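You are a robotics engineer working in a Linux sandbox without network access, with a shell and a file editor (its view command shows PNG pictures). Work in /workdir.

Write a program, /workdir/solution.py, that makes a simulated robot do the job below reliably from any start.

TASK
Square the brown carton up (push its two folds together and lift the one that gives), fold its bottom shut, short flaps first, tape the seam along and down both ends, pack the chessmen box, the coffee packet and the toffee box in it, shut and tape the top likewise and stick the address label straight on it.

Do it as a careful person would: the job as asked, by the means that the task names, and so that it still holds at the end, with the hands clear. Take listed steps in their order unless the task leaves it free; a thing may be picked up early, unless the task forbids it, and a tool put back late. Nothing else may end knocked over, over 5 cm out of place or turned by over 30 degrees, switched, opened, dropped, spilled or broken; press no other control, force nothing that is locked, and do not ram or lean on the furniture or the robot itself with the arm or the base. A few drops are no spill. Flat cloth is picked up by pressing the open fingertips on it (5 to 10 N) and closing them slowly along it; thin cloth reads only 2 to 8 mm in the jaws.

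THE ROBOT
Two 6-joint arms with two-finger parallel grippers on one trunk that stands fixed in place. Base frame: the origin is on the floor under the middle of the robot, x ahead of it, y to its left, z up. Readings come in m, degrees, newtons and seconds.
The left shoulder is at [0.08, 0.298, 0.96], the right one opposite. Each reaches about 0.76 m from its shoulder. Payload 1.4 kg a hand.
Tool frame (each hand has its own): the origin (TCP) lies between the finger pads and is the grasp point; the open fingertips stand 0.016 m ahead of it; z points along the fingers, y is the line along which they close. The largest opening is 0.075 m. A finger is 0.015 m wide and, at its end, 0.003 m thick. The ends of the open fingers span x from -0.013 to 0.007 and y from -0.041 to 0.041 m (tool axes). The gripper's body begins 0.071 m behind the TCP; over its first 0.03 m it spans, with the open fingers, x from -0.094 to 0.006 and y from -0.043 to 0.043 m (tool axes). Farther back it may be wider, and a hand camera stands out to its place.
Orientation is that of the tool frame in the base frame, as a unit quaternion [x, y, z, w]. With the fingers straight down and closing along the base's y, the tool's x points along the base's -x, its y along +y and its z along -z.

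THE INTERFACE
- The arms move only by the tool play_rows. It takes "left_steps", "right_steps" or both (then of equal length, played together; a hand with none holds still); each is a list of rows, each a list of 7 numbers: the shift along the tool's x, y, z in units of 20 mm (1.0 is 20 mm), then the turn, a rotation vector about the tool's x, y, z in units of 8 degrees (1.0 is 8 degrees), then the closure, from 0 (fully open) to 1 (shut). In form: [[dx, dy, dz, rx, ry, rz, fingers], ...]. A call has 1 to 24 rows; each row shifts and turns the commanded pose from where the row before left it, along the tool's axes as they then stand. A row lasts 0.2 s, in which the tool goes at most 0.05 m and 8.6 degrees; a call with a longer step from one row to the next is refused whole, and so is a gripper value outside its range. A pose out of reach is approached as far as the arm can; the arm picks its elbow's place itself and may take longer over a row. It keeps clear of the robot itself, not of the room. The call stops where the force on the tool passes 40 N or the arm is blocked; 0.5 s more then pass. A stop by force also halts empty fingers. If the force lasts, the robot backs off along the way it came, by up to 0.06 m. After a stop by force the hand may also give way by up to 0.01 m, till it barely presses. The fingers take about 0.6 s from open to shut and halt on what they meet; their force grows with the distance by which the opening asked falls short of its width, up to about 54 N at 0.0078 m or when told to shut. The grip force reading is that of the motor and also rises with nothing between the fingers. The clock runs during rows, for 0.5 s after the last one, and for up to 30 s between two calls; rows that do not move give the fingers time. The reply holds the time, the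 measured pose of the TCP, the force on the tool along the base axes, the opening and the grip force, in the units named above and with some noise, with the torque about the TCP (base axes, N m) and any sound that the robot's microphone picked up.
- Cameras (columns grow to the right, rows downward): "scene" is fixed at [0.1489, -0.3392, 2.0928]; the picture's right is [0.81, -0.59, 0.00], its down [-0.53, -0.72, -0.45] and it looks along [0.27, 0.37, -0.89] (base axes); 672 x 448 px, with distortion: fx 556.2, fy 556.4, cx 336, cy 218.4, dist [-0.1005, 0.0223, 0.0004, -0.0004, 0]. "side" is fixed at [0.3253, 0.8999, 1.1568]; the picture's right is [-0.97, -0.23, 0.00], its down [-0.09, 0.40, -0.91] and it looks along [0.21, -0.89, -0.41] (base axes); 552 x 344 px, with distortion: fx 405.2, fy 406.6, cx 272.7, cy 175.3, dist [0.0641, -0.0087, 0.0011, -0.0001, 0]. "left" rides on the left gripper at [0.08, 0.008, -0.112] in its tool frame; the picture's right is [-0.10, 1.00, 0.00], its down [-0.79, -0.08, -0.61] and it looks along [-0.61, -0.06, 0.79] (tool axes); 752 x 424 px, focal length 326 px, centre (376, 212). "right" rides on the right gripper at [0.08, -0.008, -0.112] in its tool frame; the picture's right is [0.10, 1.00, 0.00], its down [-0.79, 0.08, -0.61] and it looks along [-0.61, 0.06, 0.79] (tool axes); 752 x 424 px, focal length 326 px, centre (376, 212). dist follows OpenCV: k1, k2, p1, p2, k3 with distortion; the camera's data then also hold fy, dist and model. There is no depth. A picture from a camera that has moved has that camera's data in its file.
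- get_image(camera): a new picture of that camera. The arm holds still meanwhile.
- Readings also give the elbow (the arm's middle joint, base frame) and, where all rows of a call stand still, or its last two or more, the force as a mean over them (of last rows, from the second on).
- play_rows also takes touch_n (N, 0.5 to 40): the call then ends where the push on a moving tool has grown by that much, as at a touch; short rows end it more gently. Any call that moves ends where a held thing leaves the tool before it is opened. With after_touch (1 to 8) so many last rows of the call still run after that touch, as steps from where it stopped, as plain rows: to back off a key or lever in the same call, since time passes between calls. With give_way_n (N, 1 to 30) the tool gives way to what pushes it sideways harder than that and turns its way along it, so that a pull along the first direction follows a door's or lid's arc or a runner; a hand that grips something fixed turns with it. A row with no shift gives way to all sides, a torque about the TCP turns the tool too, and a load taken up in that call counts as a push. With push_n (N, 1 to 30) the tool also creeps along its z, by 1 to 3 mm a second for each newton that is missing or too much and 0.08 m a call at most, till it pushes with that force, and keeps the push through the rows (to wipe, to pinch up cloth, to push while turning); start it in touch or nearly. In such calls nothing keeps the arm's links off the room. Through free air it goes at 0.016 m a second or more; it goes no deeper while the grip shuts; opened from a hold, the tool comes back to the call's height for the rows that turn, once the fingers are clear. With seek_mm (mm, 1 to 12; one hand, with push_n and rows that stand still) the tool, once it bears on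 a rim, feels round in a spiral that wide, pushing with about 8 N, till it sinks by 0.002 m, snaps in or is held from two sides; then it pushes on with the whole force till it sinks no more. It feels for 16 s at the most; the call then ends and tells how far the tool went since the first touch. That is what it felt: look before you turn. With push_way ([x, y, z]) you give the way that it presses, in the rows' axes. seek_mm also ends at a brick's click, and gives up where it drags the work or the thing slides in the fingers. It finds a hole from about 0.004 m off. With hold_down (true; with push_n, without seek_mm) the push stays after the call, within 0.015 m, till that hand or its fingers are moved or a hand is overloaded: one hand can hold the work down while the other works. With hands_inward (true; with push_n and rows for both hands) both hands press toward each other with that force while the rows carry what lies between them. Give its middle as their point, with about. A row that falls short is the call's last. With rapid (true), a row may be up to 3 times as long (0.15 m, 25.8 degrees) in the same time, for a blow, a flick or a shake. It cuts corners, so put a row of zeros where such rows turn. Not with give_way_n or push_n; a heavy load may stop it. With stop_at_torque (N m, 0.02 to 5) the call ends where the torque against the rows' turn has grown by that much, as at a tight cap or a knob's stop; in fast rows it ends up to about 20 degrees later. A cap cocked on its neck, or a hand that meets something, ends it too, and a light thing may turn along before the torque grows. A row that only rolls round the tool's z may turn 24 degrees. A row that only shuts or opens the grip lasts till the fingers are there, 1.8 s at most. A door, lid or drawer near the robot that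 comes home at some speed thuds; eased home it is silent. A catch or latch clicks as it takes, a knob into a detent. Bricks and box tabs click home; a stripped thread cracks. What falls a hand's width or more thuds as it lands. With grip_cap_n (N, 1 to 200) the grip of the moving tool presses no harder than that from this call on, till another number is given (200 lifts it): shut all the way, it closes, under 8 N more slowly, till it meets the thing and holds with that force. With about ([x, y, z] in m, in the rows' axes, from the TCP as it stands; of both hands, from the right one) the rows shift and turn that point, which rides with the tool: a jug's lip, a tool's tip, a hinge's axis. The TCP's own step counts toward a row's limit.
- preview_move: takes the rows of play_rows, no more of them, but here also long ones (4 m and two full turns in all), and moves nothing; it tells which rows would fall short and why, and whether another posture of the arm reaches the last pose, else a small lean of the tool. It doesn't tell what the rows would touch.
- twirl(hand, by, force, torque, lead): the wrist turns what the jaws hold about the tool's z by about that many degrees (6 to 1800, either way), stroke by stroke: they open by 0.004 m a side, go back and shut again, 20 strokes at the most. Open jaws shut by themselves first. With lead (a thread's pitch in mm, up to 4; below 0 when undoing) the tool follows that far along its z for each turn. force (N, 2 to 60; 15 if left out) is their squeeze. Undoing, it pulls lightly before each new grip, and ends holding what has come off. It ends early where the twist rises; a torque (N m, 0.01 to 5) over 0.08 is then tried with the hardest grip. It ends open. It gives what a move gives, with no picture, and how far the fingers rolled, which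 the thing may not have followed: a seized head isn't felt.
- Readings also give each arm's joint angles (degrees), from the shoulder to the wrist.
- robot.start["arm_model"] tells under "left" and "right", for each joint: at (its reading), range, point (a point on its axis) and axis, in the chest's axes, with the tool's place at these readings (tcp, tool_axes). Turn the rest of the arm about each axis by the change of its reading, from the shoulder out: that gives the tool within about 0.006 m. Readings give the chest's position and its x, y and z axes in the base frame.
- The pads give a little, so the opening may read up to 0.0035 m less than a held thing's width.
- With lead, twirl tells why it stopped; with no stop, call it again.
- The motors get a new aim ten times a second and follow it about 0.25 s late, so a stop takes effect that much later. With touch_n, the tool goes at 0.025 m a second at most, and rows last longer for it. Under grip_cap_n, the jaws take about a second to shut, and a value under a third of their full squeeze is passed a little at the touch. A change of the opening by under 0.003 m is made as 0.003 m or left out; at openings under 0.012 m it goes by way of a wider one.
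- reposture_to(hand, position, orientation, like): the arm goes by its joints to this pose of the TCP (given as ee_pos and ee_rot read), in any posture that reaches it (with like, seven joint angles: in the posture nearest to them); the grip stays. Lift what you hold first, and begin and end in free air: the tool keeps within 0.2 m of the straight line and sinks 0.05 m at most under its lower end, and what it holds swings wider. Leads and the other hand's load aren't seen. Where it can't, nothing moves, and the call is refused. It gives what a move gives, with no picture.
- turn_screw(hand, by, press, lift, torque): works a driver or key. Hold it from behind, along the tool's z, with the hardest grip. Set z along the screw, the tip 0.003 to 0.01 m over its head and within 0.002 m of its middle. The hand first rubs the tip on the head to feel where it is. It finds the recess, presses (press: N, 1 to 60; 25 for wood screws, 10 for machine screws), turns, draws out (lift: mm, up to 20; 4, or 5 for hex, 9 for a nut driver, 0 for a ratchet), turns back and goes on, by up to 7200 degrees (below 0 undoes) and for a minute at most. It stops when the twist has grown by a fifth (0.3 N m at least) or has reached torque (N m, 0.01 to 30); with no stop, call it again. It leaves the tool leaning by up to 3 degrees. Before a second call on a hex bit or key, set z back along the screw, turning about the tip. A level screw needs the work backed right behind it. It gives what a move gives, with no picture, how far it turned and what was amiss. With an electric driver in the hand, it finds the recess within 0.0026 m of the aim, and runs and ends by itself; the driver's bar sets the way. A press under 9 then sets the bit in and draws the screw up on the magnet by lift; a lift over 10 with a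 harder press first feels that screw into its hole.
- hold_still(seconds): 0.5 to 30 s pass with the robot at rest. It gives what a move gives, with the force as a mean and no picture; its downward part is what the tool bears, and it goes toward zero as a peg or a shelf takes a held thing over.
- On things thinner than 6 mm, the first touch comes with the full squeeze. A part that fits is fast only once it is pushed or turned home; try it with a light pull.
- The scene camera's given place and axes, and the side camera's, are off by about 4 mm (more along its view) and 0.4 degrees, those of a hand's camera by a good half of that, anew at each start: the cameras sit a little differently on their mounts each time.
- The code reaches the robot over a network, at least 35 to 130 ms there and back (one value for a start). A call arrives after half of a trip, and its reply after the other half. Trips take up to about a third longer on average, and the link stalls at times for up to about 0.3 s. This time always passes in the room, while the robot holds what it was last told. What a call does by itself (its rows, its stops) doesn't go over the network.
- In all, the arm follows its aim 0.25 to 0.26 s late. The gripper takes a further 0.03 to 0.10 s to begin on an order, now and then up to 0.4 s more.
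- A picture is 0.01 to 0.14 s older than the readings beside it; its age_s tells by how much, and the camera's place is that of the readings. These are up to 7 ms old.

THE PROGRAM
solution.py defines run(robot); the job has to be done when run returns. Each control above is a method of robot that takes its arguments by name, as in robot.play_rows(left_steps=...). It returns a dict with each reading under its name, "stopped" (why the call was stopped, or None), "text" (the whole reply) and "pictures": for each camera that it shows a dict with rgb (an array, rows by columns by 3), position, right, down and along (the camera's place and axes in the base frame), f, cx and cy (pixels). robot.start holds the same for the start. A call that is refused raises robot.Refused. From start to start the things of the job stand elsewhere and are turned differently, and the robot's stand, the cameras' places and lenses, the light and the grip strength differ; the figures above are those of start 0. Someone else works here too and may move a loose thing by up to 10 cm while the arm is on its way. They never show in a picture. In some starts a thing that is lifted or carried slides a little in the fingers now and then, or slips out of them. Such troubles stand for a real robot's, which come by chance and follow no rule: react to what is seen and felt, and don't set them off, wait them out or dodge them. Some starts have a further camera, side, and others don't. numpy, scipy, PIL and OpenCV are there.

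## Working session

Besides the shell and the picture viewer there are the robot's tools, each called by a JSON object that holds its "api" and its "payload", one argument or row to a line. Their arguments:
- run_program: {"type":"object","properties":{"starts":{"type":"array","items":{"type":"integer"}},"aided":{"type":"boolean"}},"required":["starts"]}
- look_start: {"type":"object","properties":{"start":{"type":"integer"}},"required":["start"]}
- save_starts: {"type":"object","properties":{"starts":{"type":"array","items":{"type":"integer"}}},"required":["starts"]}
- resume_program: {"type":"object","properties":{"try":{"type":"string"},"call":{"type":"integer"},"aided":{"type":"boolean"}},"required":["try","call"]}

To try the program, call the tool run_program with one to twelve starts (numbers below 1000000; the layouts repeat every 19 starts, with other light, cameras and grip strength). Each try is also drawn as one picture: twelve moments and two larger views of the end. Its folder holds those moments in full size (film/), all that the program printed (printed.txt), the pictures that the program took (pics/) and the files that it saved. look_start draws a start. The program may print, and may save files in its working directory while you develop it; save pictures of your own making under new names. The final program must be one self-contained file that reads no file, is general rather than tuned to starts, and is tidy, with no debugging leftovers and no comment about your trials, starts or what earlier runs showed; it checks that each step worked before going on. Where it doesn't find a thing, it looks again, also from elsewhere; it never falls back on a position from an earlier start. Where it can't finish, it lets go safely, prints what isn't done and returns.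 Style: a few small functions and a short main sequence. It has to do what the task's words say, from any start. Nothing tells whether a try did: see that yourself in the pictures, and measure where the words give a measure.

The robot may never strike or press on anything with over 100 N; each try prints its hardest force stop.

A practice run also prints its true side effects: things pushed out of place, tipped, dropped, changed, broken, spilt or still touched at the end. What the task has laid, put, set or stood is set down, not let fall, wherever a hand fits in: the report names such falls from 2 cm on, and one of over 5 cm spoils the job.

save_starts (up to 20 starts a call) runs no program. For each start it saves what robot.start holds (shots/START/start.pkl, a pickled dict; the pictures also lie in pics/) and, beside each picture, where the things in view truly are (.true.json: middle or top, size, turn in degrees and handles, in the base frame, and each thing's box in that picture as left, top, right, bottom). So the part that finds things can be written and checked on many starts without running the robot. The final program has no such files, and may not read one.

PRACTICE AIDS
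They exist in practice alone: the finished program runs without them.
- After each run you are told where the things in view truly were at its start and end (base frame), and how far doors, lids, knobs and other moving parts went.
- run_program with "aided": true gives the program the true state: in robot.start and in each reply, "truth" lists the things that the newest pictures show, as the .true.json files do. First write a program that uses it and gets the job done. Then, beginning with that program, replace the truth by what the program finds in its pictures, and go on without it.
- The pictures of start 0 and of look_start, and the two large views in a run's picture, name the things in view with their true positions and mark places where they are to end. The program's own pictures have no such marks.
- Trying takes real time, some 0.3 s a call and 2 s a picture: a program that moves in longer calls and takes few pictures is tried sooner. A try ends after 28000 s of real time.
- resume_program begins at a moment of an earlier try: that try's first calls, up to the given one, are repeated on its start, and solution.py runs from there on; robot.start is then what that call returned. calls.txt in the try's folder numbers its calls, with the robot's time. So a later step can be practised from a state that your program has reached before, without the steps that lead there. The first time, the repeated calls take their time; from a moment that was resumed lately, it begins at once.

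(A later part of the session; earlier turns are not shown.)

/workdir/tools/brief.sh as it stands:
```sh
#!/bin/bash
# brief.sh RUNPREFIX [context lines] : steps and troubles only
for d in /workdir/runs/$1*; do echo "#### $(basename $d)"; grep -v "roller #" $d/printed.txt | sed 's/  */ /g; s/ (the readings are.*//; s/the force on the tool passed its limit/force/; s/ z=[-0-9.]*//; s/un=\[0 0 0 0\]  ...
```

```bash
cd /workdir; tools/brief.sh 123 0 14; grep "chessm\|gripped\|inside" runs/123_start174/printed.txt | cut -c1-150 | head -20; cat src/35_square.py | sed -n 55,126p
```

```text
#### 123_start174
Trouble: the chessmen box is out of sight
 at pack/shift/pick/confirm/require #319 [75.0, 74.5] snap
Trouble: the chessmen box is out of sight
 at pack/shift/pick/confirm/require #328 [75.0, 74.5] snap
 hangs 1.02 [-0. 0.6 0.7 -0.3 -0.9 -1.5 0.4]
 label off [0.007 0.342]
== 13 put the tape gun back #564 t=1058 cpu=20
== 8 pack the chessmen box #295 t=589 cpu=1
Trouble: the chessmen box is out of sight
  see #328 chessm met=0.41/3 [ 0.655 -0.355  0.761] yaw=1 err=[ 2 -2  0] 2.0
Trouble: the chessmen box is out of sight
  see #337 chessm met=0.40/3 [ 0.658 -0.358  0.761] yaw=-1 err=[ 5 -5  0] -0.3
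 gripped #339  | r [ 0 -1  1] 0d F=[0 0 1] o=54.8 
  see #352 chessm met=0.95/1 [ 0.447 -0.016  0.761] yaw=20 err=[10  1  0] 0.4
 gripped #354  | l [ 1  0 -2] 0d F=[ 2 -1  0] o=54.8 
    inside ches [-18 -35 -18] y1 t12
 gripped #377  | r [ 0 -1  0] 0d F=[6 0 1] o=55.0 
 gripped #392  | l [0 0 0] 0d F=[-3  2  0] o=55.1 
    inside ches [-18 -36 -25] y-1 t0 coff [-22  27 -24] y-1 t4
 gripped #414  | l [ 1  0 -3] 0d F=[ 0 -1  1] o=48.2 
    inside ches [-20 -45 -25] y-3 t0 coff [-21  26 -27] y-3 t3 toff [-29  -3  14] y-0 t1
    inside ches [-21 -44 -25] y-3 t0 coff [-21  26 -27] y-3 t3 toff [-29  -3  13] y0 t1
    inside ches [-21 -45 -25] y-3 t0 coff [-21  26 -27] y-3 t3 toff [-29  -3  13] y0 t1
 gripped #495  | l [ 2 -1 -2] 0d F=[-1 -1  0] o=21.8 | r [ -4  -6 -15] 2d F=[-1  0 20] o=75.0 
 gripped #574  | l [ 1  0 -4] 0d F=[0 0 2] o=21.8 
    """Touch the table with the right fingertip and raise it to this height on the fold; returns the catch for that."""
    folds, rise = partial(at_folds, flat, flat.angle), WIDE * np.sin(np.radians(flat.angle))
    b.pair([folds(away=0.012, height=0.02), folds(away=0.01, height=-0.001, catch=-0.003 - rise)], speed=0.05, rest=1)
    wanted, catch = at(b.tool("right"), OUTER)[2] + height + rise, 0.0
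    for away in (0.01, 0.008, 0.005):
        b.pair([folds(away=away, height=-0.001, catch=catch)], speed=0.04)
        catch += wanted - at(b.tool("right"), OUTER)[2]
    return catch - 0.001


def open_up(b, room, shift):
    """Push the flat carton's folds together and lift the right one, which gives."""
    def push(*stages, speed=0.07):
        b.pair([at_folds(flat, max(angle, flat.angle), shift, force if angle >= flat.angle else min(force, 4), catch=catch) for angle, force in stages], speed=speed)
        check(b, room, stages[-1])
        return np.linalg.norm(at(b.tool("left"), (0, -0.003, TIP)) - at(b.tool("right"), OUTER))

    b.closure.update(left=1, right=0)
    flat = room.things["carton"]
    for hand, step in zip(HANDS, at_folds(flat, flat.angle, away=0.012, height=0.025)):
        room.travel(hand, step.T, rest=1)
    flat = confirm(b, room, "carton")
    flat = set_on(Carton(flat.pose, 2), flat.pose) if flat.angle < 6 else flat
    catch = level_fingertip(b, flat, room.fold_height) if flat.angle < 12 else 0.003
    b.pair([at_folds(flat, flat.angle, away=0.005 + 0.007 * (flat.angle >= 12), catch=catch)], speed=0.05)
    span = push((2, 0), (2, 6), speed=0.04)
    print("   span", round(span, 4), round(catch, 4))  # dbg
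    require(span > 0.35 or flat.angle > 12, "the fingertips miss the folds")
    if push((6, 8), (7, 22)) < span - 0.06 and flat.angle < 12:
        room.fold_height -= 0.0012
        b.pair([at_folds(flat, flat.angle, height=0.05)])
        raise Trouble("a fingertip slips off its fold")
    room.things["carton"] = squared(flat, shift)
    room.homes["carton"] = room.things["carton"].pose
    if push((12, 20), (16, 17), (20, 14), (30, 8)) > span - 0.007 and flat.angle < 12:
        room.fold_height += 0.0009
        push((20, 8), (10, 8), (2, 6), (2, 0))
        raise Trouble("the carton doesn't open")
    push((40, 6), (50, 5), (60, 5), (70, 4), (80, 4), (90, 4), (100, 4))


def overbend(b, room):
    """Shear the open tube well past square and hold it there, so that it springs back to square."""
    tube, left = room.things["carton"], b.goal["left"].T
    b.move(left=pose(-0.002 * tube.pose[:3, 0]) @ left, right=on_top(tube, 100, roll=0), speed=0.06)
    b.move(right=on_top(tube, 102, 8, 0))
    check(b, room, "on top")
    b.move(left=[back(left, 0.03), pose(-0.03 * tube.pose[:3, 0]) @ back(left, 0.07)])
    rest(b, room, "left")
    b.move(right=[on_top(tube, a, 8, (a - 102) / 33) for a in range(105, 136, 5)], speed=0.08)
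    check(b, room, "over")
    b.wait(20)
    room.things["carton"] = tube
    b.move(right=[on_top(tube, a, 3) for a in range(135, 89, -5)] + [up(on_top(tube, 90).T, 0.04)], speed=0.08)


def slide_flat(b, room):
    """Slide the flat carton to where it can be squared; returns how far it may go to the right while it opens."""
    for _ in range(4):
        T, shift, room.places["flat"] = squaring_place(room)
        if T is room.things["carton"].pose:
            return shift
        drag(b, room, "carton", T, dict(left=(-0.13, 0.006, 0), right=(0.13, 0.006, 0)), 5)
    raise Trouble("the flat carton doesn't slide into place")


def square(b, room):
    if abs(room.things["carton"].angle - 90) > 10:
        open_up(b, room, slide_flat(b, room))
        overbend(b, room)
        rest(b, room, "right")
        require(abs(find(b, room, "carton", *postures(room)).angle - 90) < 10, "the carton doesn't stay square")
```

```bash
cd /workdir && python3 tools/final.py && python3 -m py_compile solution.py && cp solution.py old/final_124.py && cp -r src old/src_124 && diff old/final_115.py solution.py
```

```text
used once: ['run']
undefined: set() []
unused in plan_places {'b'}
2062 lines; longest 195 ; over 150: 38 ; prints: ['print(T, *spans)) ', 'print("Trouble:", ', 'print("Trouble:", ', 'print("Not done:",']
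413c413
<         self.things, self.places, self.held, self.homes, self.seen = {}, {}, {}, {}, {}
---
>         self.things, self.places, self.held, self.homes, self.seen, self.doubted = {}, {}, {}, {}, {}, {}
1004,1009c1004,1015
<     """Make sure, with the hand close by, that a thing is still where it was."""
<     before = room.things[name]
<     if not locate(room, name, views or look(b), [before]):
<         room.lost.add(name)
<         raise Trouble(f"the {name} is out of sight")
<     require(effort(before.pose, room.things[name].pose) < 0.1, f"the {name} has moved")
---
>     """Make sure, with the hand close by, that a thing is still where it was.
> 
>     Glare or the hand may hide it, so a doubt that a look with free hands has just disproved doesn't count again."""
>     before, doubted = room.things[name], room.doubted.pop(name, None)
>     disproved = doubted and name not in room.lost and effort(doubted.pose, before.pose) < 0.1
>     found = locate(room, name, views or look(b), [before])
>     if not found or effort(before.pose, room.things[name].pose) > 0.1:
>         room.doubted[name] = before
>         if not (found or disproved):
>             room.lost.add(name)
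>         require(disproved, f"the {name} has moved" if found else f"the {name} is out of sight")
>         room.things[name] = before
1037c1043
<     weight, force = (2, 16) if name in GOODS else (3, 200)
---
>     weight, force = (2, 25) if name in GOODS else (3, 200)
2054,2055c2060,2062
<             print("Not done:", "; ".join(text for text, _ in STEPS[k:]))
<             return attempt(b, room, free_hands)
---
>             with suppress(Trouble, b.robot.Refused):
>                 free_hands(b, room)
>             return print("Not done:", "; ".join(text for text, _ in STEPS[k:]))
```

{"api": "run_program", "payload": {
  "starts": [191,193,196,199,200,205,220,221,222,223,226,227],
  "aided": false
}}

```text
start 191: the program ran to its end; ended at 735 s after 381 calls; force stops 0; side effects: none; picture: runs/124_start191/film.png
truly, at the start (base frame, m): brown carton middle [0.392, 0.188, 0.742], turned -102.0 degrees; chessmen box middle [0.379, -0.135, 0.761], turned -167.0 degrees; brown carton inside top [0.349, 0.197, 0.818], turned -102.0 degrees; coffee packet middle [0.606, -0.16, 0.76], turned 125.0 degrees; toffee box middle [0.546, 0.026, 0.757], turned -64.0 degrees; address label middle [0.371, -0.307, 0.815], turned -82.0 degrees; brown carton left bottom flap middle [0.317, 0.24, 0.748], turned to 0.0 degrees (shut 90.0, open 0.0); brown carton left wall middle [0.4, 0.222, 0.748], turned to 2.0 degrees (shut 90.0, open 0.0); brown carton front bottom flap middle [0.306, 0.207, 0.742], turned to 0.0 degrees (shut 90.0, open 0.0); brown carton right wall middle [0.354, 0.007, 0.744], turned to 2.0 degrees (shut 90.0, open 0.0); brown carton left top flap middle [0.483, 0.205, 0.748], turned to 0.0 degrees (shut 90.0,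 open 0.0); brown carton front top flap middle [0.479, 0.17, 0.742], turned to 0.0 degrees (shut 90.0, open 0.0); brown carton back bottom flap middle [0.274, 0.06, 0.751], turned to 0.0 degrees (shut 90.0, open 0.0); brown carton right bottom flap middle [0.271, 0.025, 0.744], turned to -0.0 degrees (shut 90.0, open 0.0); brown carton back wall middle [0.361, 0.042, 0.751], turned to 178.0 degrees (shut 90.0, open 0.0); brown carton right top flap middle [0.437, -0.011, 0.744], turned to -0.0 degrees (shut 90.0, open 0.0)
truly, at the end (base frame, m): brown carton middle [0.358, 0.174, 0.866], turned -134.0 degrees; chessmen box middle [0.284, -0.2, 0.761], turned -121.0 degrees; brown carton inside top [0.413, 0.12, 0.911], turned -134.0 degrees; coffee packet middle [0.606, -0.16, 0.76], turned 125.0 degrees; toffee box middle [0.332, 0.402, 0.757], turned 30.0 degrees; address label middle [0.371, -0.307, 0.815], turned -82.0 degrees; brown carton front bottom flap middle [0.385, 0.147, 0.917], turned to 90.3 degrees (shut 90.0, open 0.0); brown carton left bottom flap middle [0.461, 0.171, 0.913], turned to 90.1 degrees (shut 90.0, open 0.0); brown carton left wall middle [0.489, 0.198, 0.866], turned to 87.5 degrees (shut 90.0, open 0.0); brown carton back bottom flap middle [0.436, 0.088, 0.917], turned to 90.3 degrees (shut 90.0, open 0.0); brown carton front top flap middle [0.359, 0.173, 0.778], turned to 1.7 degrees (shut 90.0, open 0.0); brown carton right bottom flap middle [0.36, 0.064, 0.913], turned to 90.0 degrees (shut 90.0, open 0.0); brown carton right wall middle [0.333, 0.038, 0.866], turned to 87.5 degrees (shut 90.0, open 0.0); label feeder middle [0.397, -0.304, 0.777], turned -82.0 degrees; brown carton left top flap middle [0.488, 0.197, 0.782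], turned to 1.2 degrees (shut 90.0, open 0.0); brown carton back wall middle [0.463, 0.062, 0.866], turned to 92.5 degrees (shut 90.0, open 0.0)
truly, parts that move: brown carton left bottom flap turns from 90 (shut) to 0 (open) degrees: 0 at the start, 0 to 148.1 on the way, 90.1 at the end; brown carton left wall turns from 90 (shut) to 0 (open) degrees: 2 at the start, 2 to 135 on the way, 87.5 at the end; brown carton front bottom flap turns from 90 (shut) to 0 (open) degrees: 0 at the start, -0.3 to 90.3 on the way, 90.3 at the end; brown carton right wall turns from 90 (shut) to 0 (open) degrees: 2 at the start, 2 to 135 on the way, 87.5 at the end; brown carton left top flap turns from 90 (shut) to 0 (open) degrees: 0 at the start, 0 to 3.1 on the way, 1.2 at the end; brown carton front top flap turns from 90 (shut) to 0 (open) degrees: 0 at the start, 0 to 8.6 on the way, 1.7 at the end; brown carton back bottom flap turns from 90 (shut) to 0 (open) degrees: 0 at the start, -11.5 to 90.3 on the way, 90.3 at the end; brown carton right bottom flap turns from 90 (shut) to 0 (open) degrees: -0 at the start, -0 to 97 on the way, 90 at the end
Trouble: stopped in row 21 (left hand): the held thing left the tool; the commanded pose is now the measured one
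Trouble: the left hand has no proper grip
Trouble: there is no free way for the left hand
Trouble: the left hand has no proper grip
Trouble: the left hand has no proper grip
Trouble: the left hand has no proper grip
Trouble: there is no free way for the left hand
Trouble: the left hand has no proper grip
Not done: shut and tape the bottom; lay the carton on its side; stand it on its bottom; pack the chessmen box; pack the coffee packet; pack the toffee box; shut and tape the top; stick the label on; put the tape gun back

start 193: the program ran to its end; ended at 1082 s after 631 calls; force stops 0; side effects: none; picture: runs/124_start193/film.png
truly, at the start (base frame, m): brown carton middle [0.431, 0.234, 0.742], turned -87.0 degrees; chessmen box middle [0.481, -0.118, 0.761], turned -4.0 degrees; brown carton inside top [0.387, 0.231, 0.818], turned -87.0 degrees; coffee packet middle [0.539, -0.246, 0.76], turned -29.0 degrees; toffee box middle [0.281, -0.108, 0.757], turned 12.0 degrees; address label middle [0.356, -0.275, 0.815], turned -88.0 degrees; label feeder middle [0.382, -0.274, 0.777], turned -88.0 degrees; brown carton right bottom flap middle [0.356, 0.044, 0.744], turned to -0.0 degrees (shut 90.0, open 0.0); brown carton back bottom flap middle [0.35, 0.079, 0.751], turned to 0.0 degrees (shut 90.0, open 0.0); brown carton front bottom flap middle [0.342, 0.229, 0.742], turned to 0.0 degrees (shut 90.0, open 0.0); brown carton left bottom flap middle [0.344, 0.264, 0.748], turned to 0.0 degrees (shut 90.0, open 0.0); brown carton right wall middle [0.441, 0.049, 0.744], turned to 2.0 degrees (shut 90.0, open 0.0); brown carton back wall middle [0.439, 0.084, 0.751], turned to 178.0 degrees (shut 90.0, open 0.0); brown carton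 left wall middle [0.429, 0.269, 0.748], turned to 2.0 degrees (shut 90.0, open 0.0); brown carton right top flap middle [0.526, 0.053, 0.744], turned to -0.0 degrees (shut 90.0, open 0.0); brown carton back top flap middle [0.528, 0.089, 0.751], turned to 0.0 degrees (shut 90.0, open 0.0)
truly, at the end (base frame, m): brown carton middle [0.456, 0.069, 0.792], turned -133.0 degrees; address label middle [0.414, 0.098, 0.845], turned -43.0 degrees; brown carton back top flap middle [0.368, 0.143, 0.843], turned to 90.3 degrees (shut 90.0, open 0.0); brown carton left top flap middle [0.45, 0.172, 0.838], turned to 91.2 degrees (shut 90.0, open 0.0); brown carton back wall middle [0.34, 0.169, 0.792], turned to 92.6 degrees (shut 90.0, open 0.0); label feeder middle [0.382, -0.274, 0.777], turned -88.0 degrees; red tape gun middle [0.402, 0.496, 0.769], turned 16.0 degrees; brown carton left wall middle [0.475, 0.201, 0.792], turned to 87.4 degrees (shut 90.0, open 0.0); brown carton front top flap middle [0.429, 0.095, 0.843], turned to 90.3 degrees (shut 90.0, open 0.0); brown carton right top flap middle [0.347, 0.067, 0.839], turned to 90.0 degrees (shut 90.0, open 0.0); brown carton back bottom flap middle [0.368, 0.143, 0.742], turned to 90.0 degrees (shut 90.0, open 0.0); brown carton right wall middle [0.322, 0.038, 0.792], turned to 87.4 degrees (shut 90.0, open 0.0)
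truly, parts that move: brown carton right bottom flap turns from 90 (shut) to 0 (open) degrees: -0 at the start, -0 to 96.5 on the way, 89.7 at the end; brown carton back bottom flap turns from 90 (shut) to 0 (open) degrees: 0 at the start, -11.5 to 90.3 on the way, 90 at the end; brown carton front bottom flap turns from 90 (shut) to 0 (open) degrees: 0 at the start, 0 to 90.4 on the way, 90 at the end; brown carton left bottom flap turns from 90 (shut) to 0 (open) degrees: 0 at the start, 0 to 147.5 on the way, 89.7 at the end; brown carton right wall turns from 90 (shut) to 0 (open) degrees: 2 at the start, 2 to 135 on the way, 87.4 at the end; brown carton back wall turns from 90 (shut) to 0 (open) degrees: 178 at the start, 45 to 178 on the way, 92.6 at the end; brown carton left wall turns from 90 (shut) to 0 (open) degrees: 2 at the start, 2 to 135 on the way, 87.4 at the end; brown carton right top flap turns from 90 (shut) to 0 (open) degrees: -0 at the start, -0 to 95.9 on the way, 90 at the end

start 196: the program ran to its end; ended at 1035 s after 630 calls; force stops 0; side effects: none; picture: runs/124_start196/film.png
truly, at the start (base frame, m): brown carton middle [0.425, 0.29, 0.742], turned -90.0 degrees; chessmen box middle [0.52, -0.074, 0.761], turned -93.0 degrees; brown carton inside top [0.38, 0.29, 0.818], turned -90.0 degrees; coffee packet middle [0.557, -0.246, 0.76], turned 148.0 degrees; toffee box middle [0.608, 0.238, 0.757], turned 69.0 degrees; address label middle [0.355, -0.155, 0.815], turned -90.0 degrees; brown carton left bottom flap middle [0.34, 0.325, 0.748], turned to 0.0 degrees (shut 90.0, open 0.0); brown carton front bottom flap middle [0.336, 0.29, 0.742], turned to 0.0 degrees (shut 90.0, open 0.0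); brown carton left wall middle [0.425, 0.325, 0.748], turned to 2.0 degrees (shut 90.0, open 0.0); brown carton back bottom flap middle [0.336, 0.14, 0.751], turned to 0.0 degrees (shut 90.0, open 0.0); brown carton back wall middle [0.425, 0.14, 0.751], turned to 178.0 degrees (shut 90.0, open 0.0); label feeder middle [0.381, -0.155, 0.777], turned -90.0 degrees; brown carton left top flap middle [0.51, 0.325, 0.748], turned to 0.0 degrees (shut 90.0, open 0.0); brown carton front top flap middle [0.514, 0.29, 0.742], turned to 0.0 degrees (shut 90.0, open 0.0); brown carton right wall middle [0.425, 0.105, 0.744], turned to 2.0 degrees (shut 90.0, open 0.0); brown carton back top flap middle [0.514, 0.14, 0.751], turned to 0.0 degrees (shut 90.0, open 0.0)
truly, at the end (base frame, m): brown carton middle [0.471, 0.061, 0.792], turned -132.0 degrees; address label middle [0.426, 0.089, 0.845], turned -41.0 degrees; brown carton back top flap middle [0.381, 0.134, 0.843], turned to 90.3 degrees (shut 90.0, open 0.0); brown carton left top flap middle [0.462, 0.164, 0.839], turned to 90.0 degrees (shut 90.0, open 0.0); brown carton back wall middle [0.352, 0.159, 0.792], turned to 92.5 degrees (shut 90.0, open 0.0); label feeder middle [0.381, -0.155, 0.777], turned -90.0 degrees; brown carton left wall middle [0.486, 0.194, 0.792], turned to 87.5 degrees (shut 90.0, open 0.0); brown carton front top flap middle [0.443, 0.087, 0.843], turned to 90.3 degrees (shut 90.0, open 0.0); brown carton right top flap middle [0.361, 0.056, 0.839], turned to 90.0 degrees (shut 90.0, open 0.0); brown carton back bottom flap middle [0.381, 0.134, 0.742], turned to 90.0 degrees (shut 90.0, open 0.0); brown carton right wall middle [0.337, 0.027, 0.792], turned to 87.5 degrees (shut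 90.0, open 0.0); red tape gun middle [0.501, 0.544, 0.769], turned 11.0 degrees
truly, parts that move: brown carton left bottom flap turns from 90 (shut) to 0 (open) degrees: 0 at the start, 0 to 148.8 on the way, 89.7 at the end; brown carton front bottom flap turns from 90 (shut) to 0 (open) degrees: 0 at the start, -0.5 to 90.3 on the way, 90.2 at the end; brown carton left wall turns from 90 (shut) to 0 (open) degrees: 2 at the start, 2 to 135 on the way, 87.5 at the end; brown carton back bottom flap turns from 90 (shut) to 0 (open) degrees: 0 at the start, -11 to 90.3 on the way, 90 at the end; brown carton back wall turns from 90 (shut) to 0 (open) degrees: 178 at the start, 45 to 178 on the way, 92.5 at the end; brown carton left top flap turns from 90 (shut) to 0 (open) degrees: 0 at the start, 0 to 148.5 on the way, 90 at the end; brown carton front top flap turns from 90 (shut) to 0 (open) degrees: 0 at the start, -10.4 to 90.3 on the way, 90.3 at the end; brown carton right wall turns from 90 (shut) to 0 (open) degrees: 2 at the start, 2 to 135 on the way, 87.5 at the end

start 199: the program ran to its end; ended at 1137 s after 668 calls; force stops 0; side effects: none; picture: runs/124_start199/film.png
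truly, at the start (base frame, m): brown carton middle [0.375, 0.19, 0.742], turned -90.0 degrees; chessmen box middle [0.55, -0.141, 0.761], turned 102.0 degrees; brown carton inside top [0.33, 0.19, 0.818], turned -90.0 degrees; coffee packet middle [0.464, -0.29, 0.76], turned -82.0 degrees; toffee box middle [0.575, 0.021, 0.757], turned -106.0 degrees; address label middle [0.305, -0.255, 0.815], turned -90.0 degrees; brown carton right bottom flap middle [0.29, 0.005, 0.744], turned to -0.0 degrees (shut 90.0, open 0.0); brown carton back bottom flap middle [0.286, 0.04, 0.751], turned to 0.0 degrees (shut 90.0, open 0.0); brown carton back wall middle [0.375, 0.04, 0.751], turned to 178.0 degrees (shut 90.0, open 0.0); label feeder middle [0.331, -0.255, 0.777], turned -90.0 degrees; brown carton left bottom flap middle [0.29, 0.225, 0.748], turned to 0.0 degrees (shut 90.0, open 0.0); brown carton front bottom flap middle [0.286, 0.19, 0.742], turned to 0.0 degrees (shut 90.0, open 0.0); brown carton left wall middle [0.375, 0.225, 0.748], turned to 2.0 degrees (shut 90.0, open 0.0); brown carton back top flap middle [0.464, 0.04, 0.751], turned to 0.0 degrees (shut 90.0, open 0.0); brown carton left top flap middle [0.46, 0.225, 0.748], turned to 0.0 degrees (shut 90.0, open 0.0); brown carton front top flap middle [0.464, 0.19, 0.742], turned to 0.0 degrees (shut 90.0, open 0.0)
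truly, at the end (base frame, m): brown carton middle [0.476, 0.067, 0.792], turned -133.0 degrees; address label middle [0.435, 0.096, 0.845], turned -43.0 degrees; brown carton back top flap middle [0.387, 0.14, 0.843], turned to 90.3 degrees (shut 90.0, open 0.0); brown carton back wall middle [0.359, 0.166, 0.792], turned to 92.6 degrees (shut 90.0, open 0.0); brown carton left top flap middle [0.468, 0.169, 0.838], turned to 91.1 degrees (shut 90.0, open 0.0); label feeder middle [0.331, -0.255, 0.777], turned -90.0 degrees; red tape gun middle [0.454, 0.44, 0.769], turned 10.0 degrees; brown carton left wall middle [0.493, 0.199, 0.792], turned to 87.4 degrees (shut 90.0, open 0.0); brown carton front top flap middle [0.448, 0.093, 0.843], turned to 90.3 degrees (shut 90.0, open 0.0); brown carton right top flap middle [0.366, 0.063, 0.839], turned to 90.0 degrees (shut 90.0, open 0.0); brown carton right wall middle [0.341, 0.034, 0.792], turned to 87.4 degrees (shut 90.0, open 0.0)
truly, parts that move: brown carton right bottom flap turns from 90 (shut) to 0 (open) degrees: -0 at the start, -0 to 99.8 on the way, 89.7 at the end; brown carton back bottom flap turns from 90 (shut) to 0 (open) degrees: 0 at the start, -11.6 to 90.3 on the way, 90 at the end; brown carton back wall turns from 90 (shut) to 0 (open) degrees: 178 at the start, 45 to 178 on the way, 92.6 at the end; brown carton left bottom flap turns from 90 (shut) to 0 (open) degrees: 0 at the start, -0.4 to 152.1 on the way, 89.7 at the end; brown carton front bottom flap turns from 90 (shut) to 0 (open) degrees: 0 at the start, -0.3 to 90.4 on the way, 90 at the end; brown carton left wall turns from 90 (shut) to 0 (open) degrees: 2 at the start, 2 to 135 on the way, 87.4 at the end; brown carton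 back top flap turns from 90 (shut) to 0 (open) degrees: 0 at the start, -3.7 to 90.4 on the way, 90.3 at the end; brown carton left top flap turns from 90 (shut) to 0 (open) degrees: 0 at the start, 0 to 150.8 on the way, 91.1 at the end

start 200: the program ran to its end; ended at 1070 s after 651 calls; force stops 1, the hardest at 41 N; side effects: none; picture: runs/124_start200/film.png
truly, at the start (base frame, m): brown carton middle [0.387, 0.3, 0.742], turned -86.0 degrees; chessmen box middle [0.609, 0.174, 0.761], turned -97.0 degrees; brown carton inside top [0.343, 0.297, 0.818], turned -86.0 degrees; coffee packet middle [0.342, -0.224, 0.76], turned 165.0 degrees; toffee box middle [0.606, -0.026, 0.757], turned -44.0 degrees; address label middle [0.446, -0.039, 0.815], turned -87.0 degrees; brown carton left wall middle [0.384, 0.335, 0.748], turned to 2.0 degrees (shut 90.0, open 0.0); brown carton left bottom flap middle [0.3, 0.329, 0.748], turned to 0.0 degrees (shut 90.0, open 0.0); brown carton front bottom flap middle [0.298, 0.294, 0.742], turned to 0.0 degrees (shut 90.0, open 0.0); brown carton left top flap middle [0.469, 0.342, 0.748], turned to 0.0 degrees (shut 90.0, open 0.0); brown carton front top flap middle [0.476, 0.307, 0.742], turned to 0.0 degrees (shut 90.0, open 0.0); brown carton back wall middle [0.398, 0.151, 0.751], turned to 178.0 degrees (shut 90.0, open 0.0); brown carton back bottom flap middle [0.31, 0.144, 0.751], turned to 0.0 degrees (shut 90.0, open 0.0); brown carton back top flap middle [0.487, 0.157, 0.751], turned to 0.0 degrees (shut 90.0, open 0.0); red tape gun middle [0.544, 0.538, 0.769], turned -5.0 degrees; brown carton right wall middle [0.401, 0.115, 0.744], turned to 2.0 degrees (shut 90.0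, open 0.0)
truly, at the end (base frame, m): brown carton middle [0.453, 0.098, 0.792], turned -136.0 degrees; address label middle [0.411, 0.13, 0.845], turned -45.0 degrees; brown carton back top flap middle [0.368, 0.177, 0.843], turned to 90.3 degrees (shut 90.0, open 0.0); brown carton left top flap middle [0.451, 0.202, 0.839], turned to 90.5 degrees (shut 90.0, open 0.0); brown carton back wall middle [0.342, 0.204, 0.792], turned to 92.3 degrees (shut 90.0, open 0.0); brown carton left wall middle [0.478, 0.229, 0.792], turned to 87.7 degrees (shut 90.0, open 0.0); brown carton front top flap middle [0.426, 0.126, 0.843], turned to 90.3 degrees (shut 90.0, open 0.0); brown carton right top flap middle [0.344, 0.101, 0.839], turned to 90.0 degrees (shut 90.0, open 0.0); brown carton right wall middle [0.317, 0.073, 0.792], turned to 87.7 degrees (shut 90.0, open 0.0); label feeder middle [0.472, -0.037, 0.777], turned -87.0 degrees; red tape gun middle [0.543, 0.54, 0.769], turned -5.0 degrees
truly, parts that move: brown carton left wall turns from 90 (shut) to 0 (open) degrees: 2 at the start, 2 to 135 on the way, 87.7 at the end; brown carton left bottom flap turns from 90 (shut) to 0 (open) degrees: 0 at the start, 0 to 156.8 on the way, 89.7 at the end; brown carton front bottom flap turns from 90 (shut) to 0 (open) degrees: 0 at the start, -1.2 to 90.4 on the way, 90 at the end; brown carton left top flap turns from 90 (shut) to 0 (open) degrees: 0 at the start, 0 to 149.8 on the way, 90.5 at the end; brown carton front top flap turns from 90 (shut) to 0 (open) degrees: 0 at the start, -10.9 to 90.3 on the way, 90.3 at the end; brown carton back wall turns from 90 (shut) to 0 (open) degrees: 178 at the start, 45 to 178 on the way, 92.3 at the end; brown carton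 back bottom flap turns from 90 (shut) to 0 (open) degrees: 0 at the start, -11.3 to 90.4 on the way, 90 at the end; brown carton back top flap turns from 90 (shut) to 0 (open) degrees: 0 at the start, -4 to 90.4 on the way, 90.3 at the end
Trouble: stopped in row 5 (right hand): the force on the tool passed its limit at 41 N (the readings are from after the stop); the commanded pose is now the measured one

start 205: the program ran to its end; ended at 1073 s after 649 calls; force stops 0; side effects: none; picture: runs/124_start205/film.png
truly, at the start (base frame, m): brown carton middle [0.361, 0.16, 0.742], turned -94.0 degrees; chessmen box middle [0.568, -0.094, 0.761], turned 19.0 degrees; brown carton inside top [0.316, 0.163, 0.818], turned -94.0 degrees; coffee packet middle [0.734, -0.145, 0.76], turned -36.0 degrees; toffee box middle [0.624, 0.149, 0.757], turned 42.0 degrees; address label middle [0.431, -0.261, 0.815], turned -95.0 degrees; brown carton left wall middle [0.363, 0.195, 0.748], turned to 2.0 degrees (shut 90.0, open 0.0); brown carton left bottom flap middle [0.278, 0.201, 0.748], turned to 0.0 degrees (shut 90.0, open 0.0); brown carton left top flap middle [0.448, 0.19, 0.748], turned to 0.0 degrees (shut 90.0, open 0.0); brown carton front bottom flap middle [0.272, 0.166, 0.742], turned to 0.0 degrees (shut 90.0, open 0.0); brown carton front top flap middle [0.449, 0.154, 0.742], turned to 0.0 degrees (shut 90.0, open 0.0); brown carton back wall middle [0.351, 0.01, 0.751], turned to 178.0 degrees (shut 90.0, open 0.0); brown carton back bottom flap middle [0.262, 0.016, 0.751], turned to 0.0 degrees (shut 90.0, open 0.0); brown carton back top flap middle [0.44, 0.005, 0.751], turned to 0.0 degrees (shut 90.0, open 0.0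); brown carton right wall middle [0.349, -0.025, 0.744], turned to 2.0 degrees (shut 90.0, open 0.0); brown carton right top flap middle [0.434, -0.03, 0.744], turned to -0.0 degrees (shut 90.0, open 0.0)
truly, at the end (base frame, m): brown carton middle [0.475, 0.076, 0.792], turned -133.0 degrees; address label middle [0.434, 0.106, 0.845], turned -43.0 degrees; brown carton back top flap middle [0.386, 0.149, 0.843], turned to 90.3 degrees (shut 90.0, open 0.0); brown carton left top flap middle [0.468, 0.179, 0.839], turned to 90.0 degrees (shut 90.0, open 0.0); brown carton back wall middle [0.358, 0.175, 0.792], turned to 92.6 degrees (shut 90.0, open 0.0); brown carton left wall middle [0.492, 0.208, 0.792], turned to 87.4 degrees (shut 90.0, open 0.0); brown carton front top flap middle [0.447, 0.102, 0.843], turned to 90.3 degrees (shut 90.0, open 0.0); label feeder middle [0.457, -0.263, 0.777], turned -95.0 degrees; brown carton right top flap middle [0.366, 0.072, 0.839], turned to 90.0 degrees (shut 90.0, open 0.0); red tape gun middle [0.522, 0.506, 0.769], turned -16.0 degrees; brown carton right wall middle [0.341, 0.043, 0.792], turned to 87.4 degrees (shut 90.0, open 0.0)
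truly, parts that move: brown carton left wall turns from 90 (shut) to 0 (open) degrees: 2 at the start, 2 to 135 on the way, 87.4 at the end; brown carton left bottom flap turns from 90 (shut) to 0 (open) degrees: 0 at the start, 0 to 151.1 on the way, 89.7 at the end; brown carton left top flap turns from 90 (shut) to 0 (open) degrees: 0 at the start, 0 to 148.7 on the way, 90 at the end; brown carton front bottom flap turns from 90 (shut) to 0 (open) degrees: 0 at the start, 0 to 90.4 on the way, 90.2 at the end; brown carton front top flap turns from 90 (shut) to 0 (open) degrees: 0 at the start, -10.7 to 90.3 on the way, 90.3 at the end; brown carton back wall turns from 90 (shut) to 0 (open) degrees: 178 at the start, 45 to 178 on the way, 92.6 at the end; brown carton back bottom flap turns from 90 (shut) to 0 (open) degrees: 0 at the start, -11 to 90.3 on the way, 90 at the end; brown carton back top flap turns from 90 (shut) to 0 (open) degrees: 0 at the start, -3.3 to 90.5 on the way, 90.3 at the end

start 220: the program ran to its end; ended at 1451 s after 890 calls; force stops 0; side effects: none; picture: runs/124_start220/film.png
truly, at the start (base frame, m): brown carton middle [0.525, 0.29, 0.742], turned -90.0 degrees; chessmen box middle [0.776, -0.11, 0.761], turned -76.0 degrees; brown carton inside top [0.48, 0.29, 0.818], turned -90.0 degrees; coffee packet middle [0.633, -0.195, 0.76], turned -89.0 degrees; toffee box middle [0.748, 0.07, 0.757], turned -9.0 degrees; address label middle [0.455, -0.155, 0.815], turned -90.0 degrees; brown carton back bottom flap middle [0.436, 0.14, 0.751], turned to 0.0 degrees (shut 90.0, open 0.0); brown carton right bottom flap middle [0.44, 0.105, 0.744], turned to -0.0 degrees (shut 90.0, open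 0.0); brown carton front bottom flap middle [0.436, 0.29, 0.742], turned to 0.0 degrees (shut 90.0, open 0.0); brown carton left bottom flap middle [0.44, 0.325, 0.748], turned to 0.0 degrees (shut 90.0, open 0.0); brown carton back wall middle [0.525, 0.14, 0.751], turned to 178.0 degrees (shut 90.0, open 0.0); brown carton right wall middle [0.525, 0.105, 0.744], turned to 2.0 degrees (shut 90.0, open 0.0); label feeder middle [0.481, -0.155, 0.777], turned -90.0 degrees; brown carton left wall middle [0.525, 0.325, 0.748], turned to 2.0 degrees (shut 90.0, open 0.0); brown carton back top flap middle [0.614, 0.14, 0.751], turned to 0.0 degrees (shut 90.0, open 0.0); brown carton right top flap middle [0.61, 0.105, 0.744], turned to -0.0 degrees (shut 90.0, open 0.0)
truly, at the end (base frame, m): brown carton middle [0.51, 0.048, 0.792], turned -137.0 degrees; address label middle [0.474, 0.084, 0.845], turned -48.0 degrees; brown carton back top flap middle [0.43, 0.131, 0.843], turned to 90.3 degrees (shut 90.0, open 0.0); brown carton back wall middle [0.404, 0.159, 0.792], turned to 90.9 degrees (shut 90.0, open 0.0); brown carton left top flap middle [0.511, 0.153, 0.838], turned to 91.0 degrees (shut 90.0, open 0.0); label feeder middle [0.481, -0.155, 0.777], turned -90.0 degrees; brown carton right top flap middle [0.402, 0.054, 0.839], turned to 90.0 degrees (shut 90.0, open 0.0); brown carton left wall middle [0.539, 0.18, 0.792], turned to 89.1 degrees (shut 90.0, open 0.0); brown carton right wall middle [0.375, 0.028, 0.792], turned to 89.1 degrees (shut 90.0, open 0.0); brown carton front top flap middle [0.484, 0.076, 0.843], turned to 90.3 degrees (shut 90.0, open 0.0); brown carton back bottom flap middle [0.43, 0.131, 0.742], turned to 90.0 degrees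 (shut 90.0, open 0.0)
truly, parts that move: brown carton back bottom flap turns from 90 (shut) to 0 (open) degrees: 0 at the start, -11.4 to 90.3 on the way, 90 at the end; brown carton right bottom flap turns from 90 (shut) to 0 (open) degrees: -0 at the start, -0 to 98.3 on the way, 89.7 at the end; brown carton front bottom flap turns from 90 (shut) to 0 (open) degrees: 0 at the start, -1 to 90.4 on the way, 90 at the end; brown carton left bottom flap turns from 90 (shut) to 0 (open) degrees: 0 at the start, 0 to 148.4 on the way, 89.7 at the end; brown carton back wall turns from 90 (shut) to 0 (open) degrees: 178 at the start, 45 to 178 on the way, 90.9 at the end; brown carton right wall turns from 90 (shut) to 0 (open) degrees: 2 at the start, 2 to 135 on the way, 89.1 at the end; brown carton left wall turns from 90 (shut) to 0 (open) degrees: 2 at the start, 2 to 135 on the way, 89.1 at the end; brown carton back top flap turns from 90 (shut) to 0 (open) degrees: 0 at the start, -5.8 to 90.4 on the way, 90.3 at the end
Trouble: the long flap catches on a short one
Trouble: the carton has moved

start 221: the program ran to its end; ended at 1119 s after 673 calls; force stops 0; side effects: none; picture: runs/124_start221/film.png
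truly, at the start (base frame, m): brown carton middle [0.475, 0.29, 0.742], turned -90.0 degrees; chessmen box middle [0.583, -0.146, 0.761], turned -99.0 degrees; brown carton inside top [0.43, 0.29, 0.818], turned -90.0 degrees; coffee packet middle [0.706, -0.194, 0.76], turned 79.0 degrees; toffee box middle [0.708, -0.083, 0.757], turned -9.0 degrees; address label middle [0.405, -0.155, 0.815], turned -90.0 degrees; brown carton back bottom flap middle [0.386, 0.14, 0.751], turned to 0.0 degrees (shut 90.0, open 0.0); brown carton front bottom flap middle [0.386, 0.29, 0.742], turned to 0.0 degrees (shut 90.0, open 0.0); brown carton left bottom flap middle [0.39, 0.325, 0.748], turned to 0.0 degrees (shut 90.0, open 0.0); brown carton right bottom flap middle [0.39, 0.105, 0.744], turned to -0.0 degrees (shut 90.0, open 0.0); brown carton back wall middle [0.475, 0.14, 0.751], turned to 178.0 degrees (shut 90.0, open 0.0); brown carton left wall middle [0.475, 0.325, 0.748], turned to 2.0 degrees (shut 90.0, open 0.0); brown carton right wall middle [0.475, 0.105, 0.744], turned to 2.0 degrees (shut 90.0, open 0.0); brown carton back top flap middle [0.564, 0.14, 0.751], turned to 0.0 degrees (shut 90.0, open 0.0); brown carton front top flap middle [0.564, 0.29, 0.742], turned to 0.0 degrees (shut 90.0, open 0.0); brown carton left top flap middle [0.56, 0.325, 0.748], turned to 0.0 degrees (shut 90.0, open 0.0)
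truly, at the end (base frame, m): brown carton middle [0.469, 0.06, 0.792], turned -133.0 degrees; address label middle [0.426, 0.086, 0.845], turned -42.0 degrees; brown carton back top flap middle [0.38, 0.134, 0.843], turned to 90.3 degrees (shut 90.0, open 0.0); brown carton back wall middle [0.352, 0.16, 0.792], turned to 92.6 degrees (shut 90.0, open 0.0); brown carton left top flap middle [0.462, 0.163, 0.837], turned to 92.8 degrees (shut 90.0, open 0.0); label feeder middle [0.431, -0.155, 0.777], turned -90.0 degrees; brown carton left wall middle [0.487, 0.192, 0.792], turned to 87.4 degrees (shut 90.0, open 0.0); brown carton front top flap middle [0.441, 0.086, 0.843], turned to 90.3 degrees (shut 90.0, open 0.0); brown carton right top flap middle [0.36, 0.057, 0.839], turned to 90.0 degrees (shut 90.0, open 0.0); brown carton right wall middle [0.335, 0.028, 0.792], turned to 87.4 degrees (shut 90.0, open 0.0); red tape gun middle [0.558, 0.54, 0.769], turned 10.0 degrees
truly, parts that move: brown carton back bottom flap turns from 90 (shut) to 0 (open) degrees: 0 at the start, -11.5 to 90.3 on the way, 90 at the end; brown carton front bottom flap turns from 90 (shut) to 0 (open) degrees: 0 at the start, -1 to 90.3 on the way, 90 at the end; brown carton left bottom flap turns from 90 (shut) to 0 (open) degrees: 0 at the start, 0 to 146.6 on the way, 89.7 at the end; brown carton right bottom flap turns from 90 (shut) to 0 (open) degrees: -0 at the start, -0 to 96.6 on the way, 89.7 at the end; brown carton back wall turns from 90 (shut) to 0 (open) degrees: 178 at the start, 45 to 178 on the way, 92.6 at the end; brown carton left wall turns from 90 (shut) to 0 (open) degrees: 2 at the start, 2 to 135 on the way, 87.4 at the end; brown carton right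 wall turns from 90 (shut) to 0 (open) degrees: 2 at the start, 2 to 135 on the way, 87.4 at the end; brown carton back top flap turns from 90 (shut) to 0 (open) degrees: 0 at the start, -3.7 to 90.5 on the way, 90.3 at the end

start 222: the program ran to its end; ended at 1209 s after 737 calls; force stops 1, the hardest at 40 N; side effects: none; picture: runs/124_start222/film.png
truly, at the start (base frame, m): brown carton middle [0.458, 0.29, 0.742], turned -99.0 degrees; chessmen box middle [0.437, -0.001, 0.761], turned 173.0 degrees; brown carton inside top [0.414, 0.297, 0.818], turned -99.0 degrees; coffee packet middle [0.569, -0.125, 0.76], turned 24.0 degrees; toffee box middle [0.449, -0.171, 0.757], turned 67.0 degrees; address label middle [0.256, -0.09, 0.815], turned -79.0 degrees; brown carton front bottom flap middle [0.37, 0.304, 0.742], turned to 0.0 degrees (shut 90.0, open 0.0); brown carton back bottom flap middle [0.346, 0.156, 0.751], turned to 0.0 degrees (shut 90.0, open 0.0); brown carton left bottom flap middle [0.38, 0.338, 0.748], turned to 0.0 degrees (shut 90.0, open 0.0); brown carton right bottom flap middle [0.345, 0.12, 0.744], turned to -0.0 degrees (shut 90.0, open 0.0); brown carton back wall middle [0.434, 0.142, 0.751], turned to 178.0 degrees (shut 90.0, open 0.0); brown carton left wall middle [0.464, 0.324, 0.748], turned to 2.0 degrees (shut 90.0, open 0.0); brown carton right wall middle [0.428, 0.107, 0.744], turned to 2.0 degrees (shut 90.0, open 0.0); brown carton front top flap middle [0.546, 0.275, 0.742], turned to 0.0 degrees (shut 90.0, open 0.0); brown carton left top flap middle [0.548, 0.311, 0.748], turned to 0.0 degrees (shut 90.0, open 0.0); brown carton back top flap middle [0.522, 0.127, 0.751],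 turned to 0.0 degrees (shut 90.0, open 0.0)
truly, at the end (base frame, m): brown carton middle [0.479, 0.104, 0.792], turned -132.0 degrees; address label middle [0.436, 0.133, 0.845], turned -42.0 degrees; brown carton back top flap middle [0.388, 0.175, 0.843], turned to 90.3 degrees (shut 90.0, open 0.0); brown carton back wall middle [0.359, 0.201, 0.792], turned to 92.6 degrees (shut 90.0, open 0.0); brown carton left top flap middle [0.469, 0.206, 0.838], turned to 92.2 degrees (shut 90.0, open 0.0); brown carton left wall middle [0.493, 0.236, 0.792], turned to 87.4 degrees (shut 90.0, open 0.0); brown carton right top flap middle [0.369, 0.098, 0.839], turned to 90.0 degrees (shut 90.0, open 0.0); brown carton front top flap middle [0.45, 0.129, 0.843], turned to 90.3 degrees (shut 90.0, open 0.0); label feeder middle [0.297, -0.077, 0.777], turned -71.0 degrees; brown carton back bottom flap middle [0.388, 0.175, 0.742], turned to 90.0 degrees (shut 90.0, open 0.0); brown carton right wall middle [0.345, 0.068, 0.792], turned to 87.4 degrees (shut 90.0, open 0.0); red tape gun middle [0.446, 0.586, 0.769], turned 3.0 degrees
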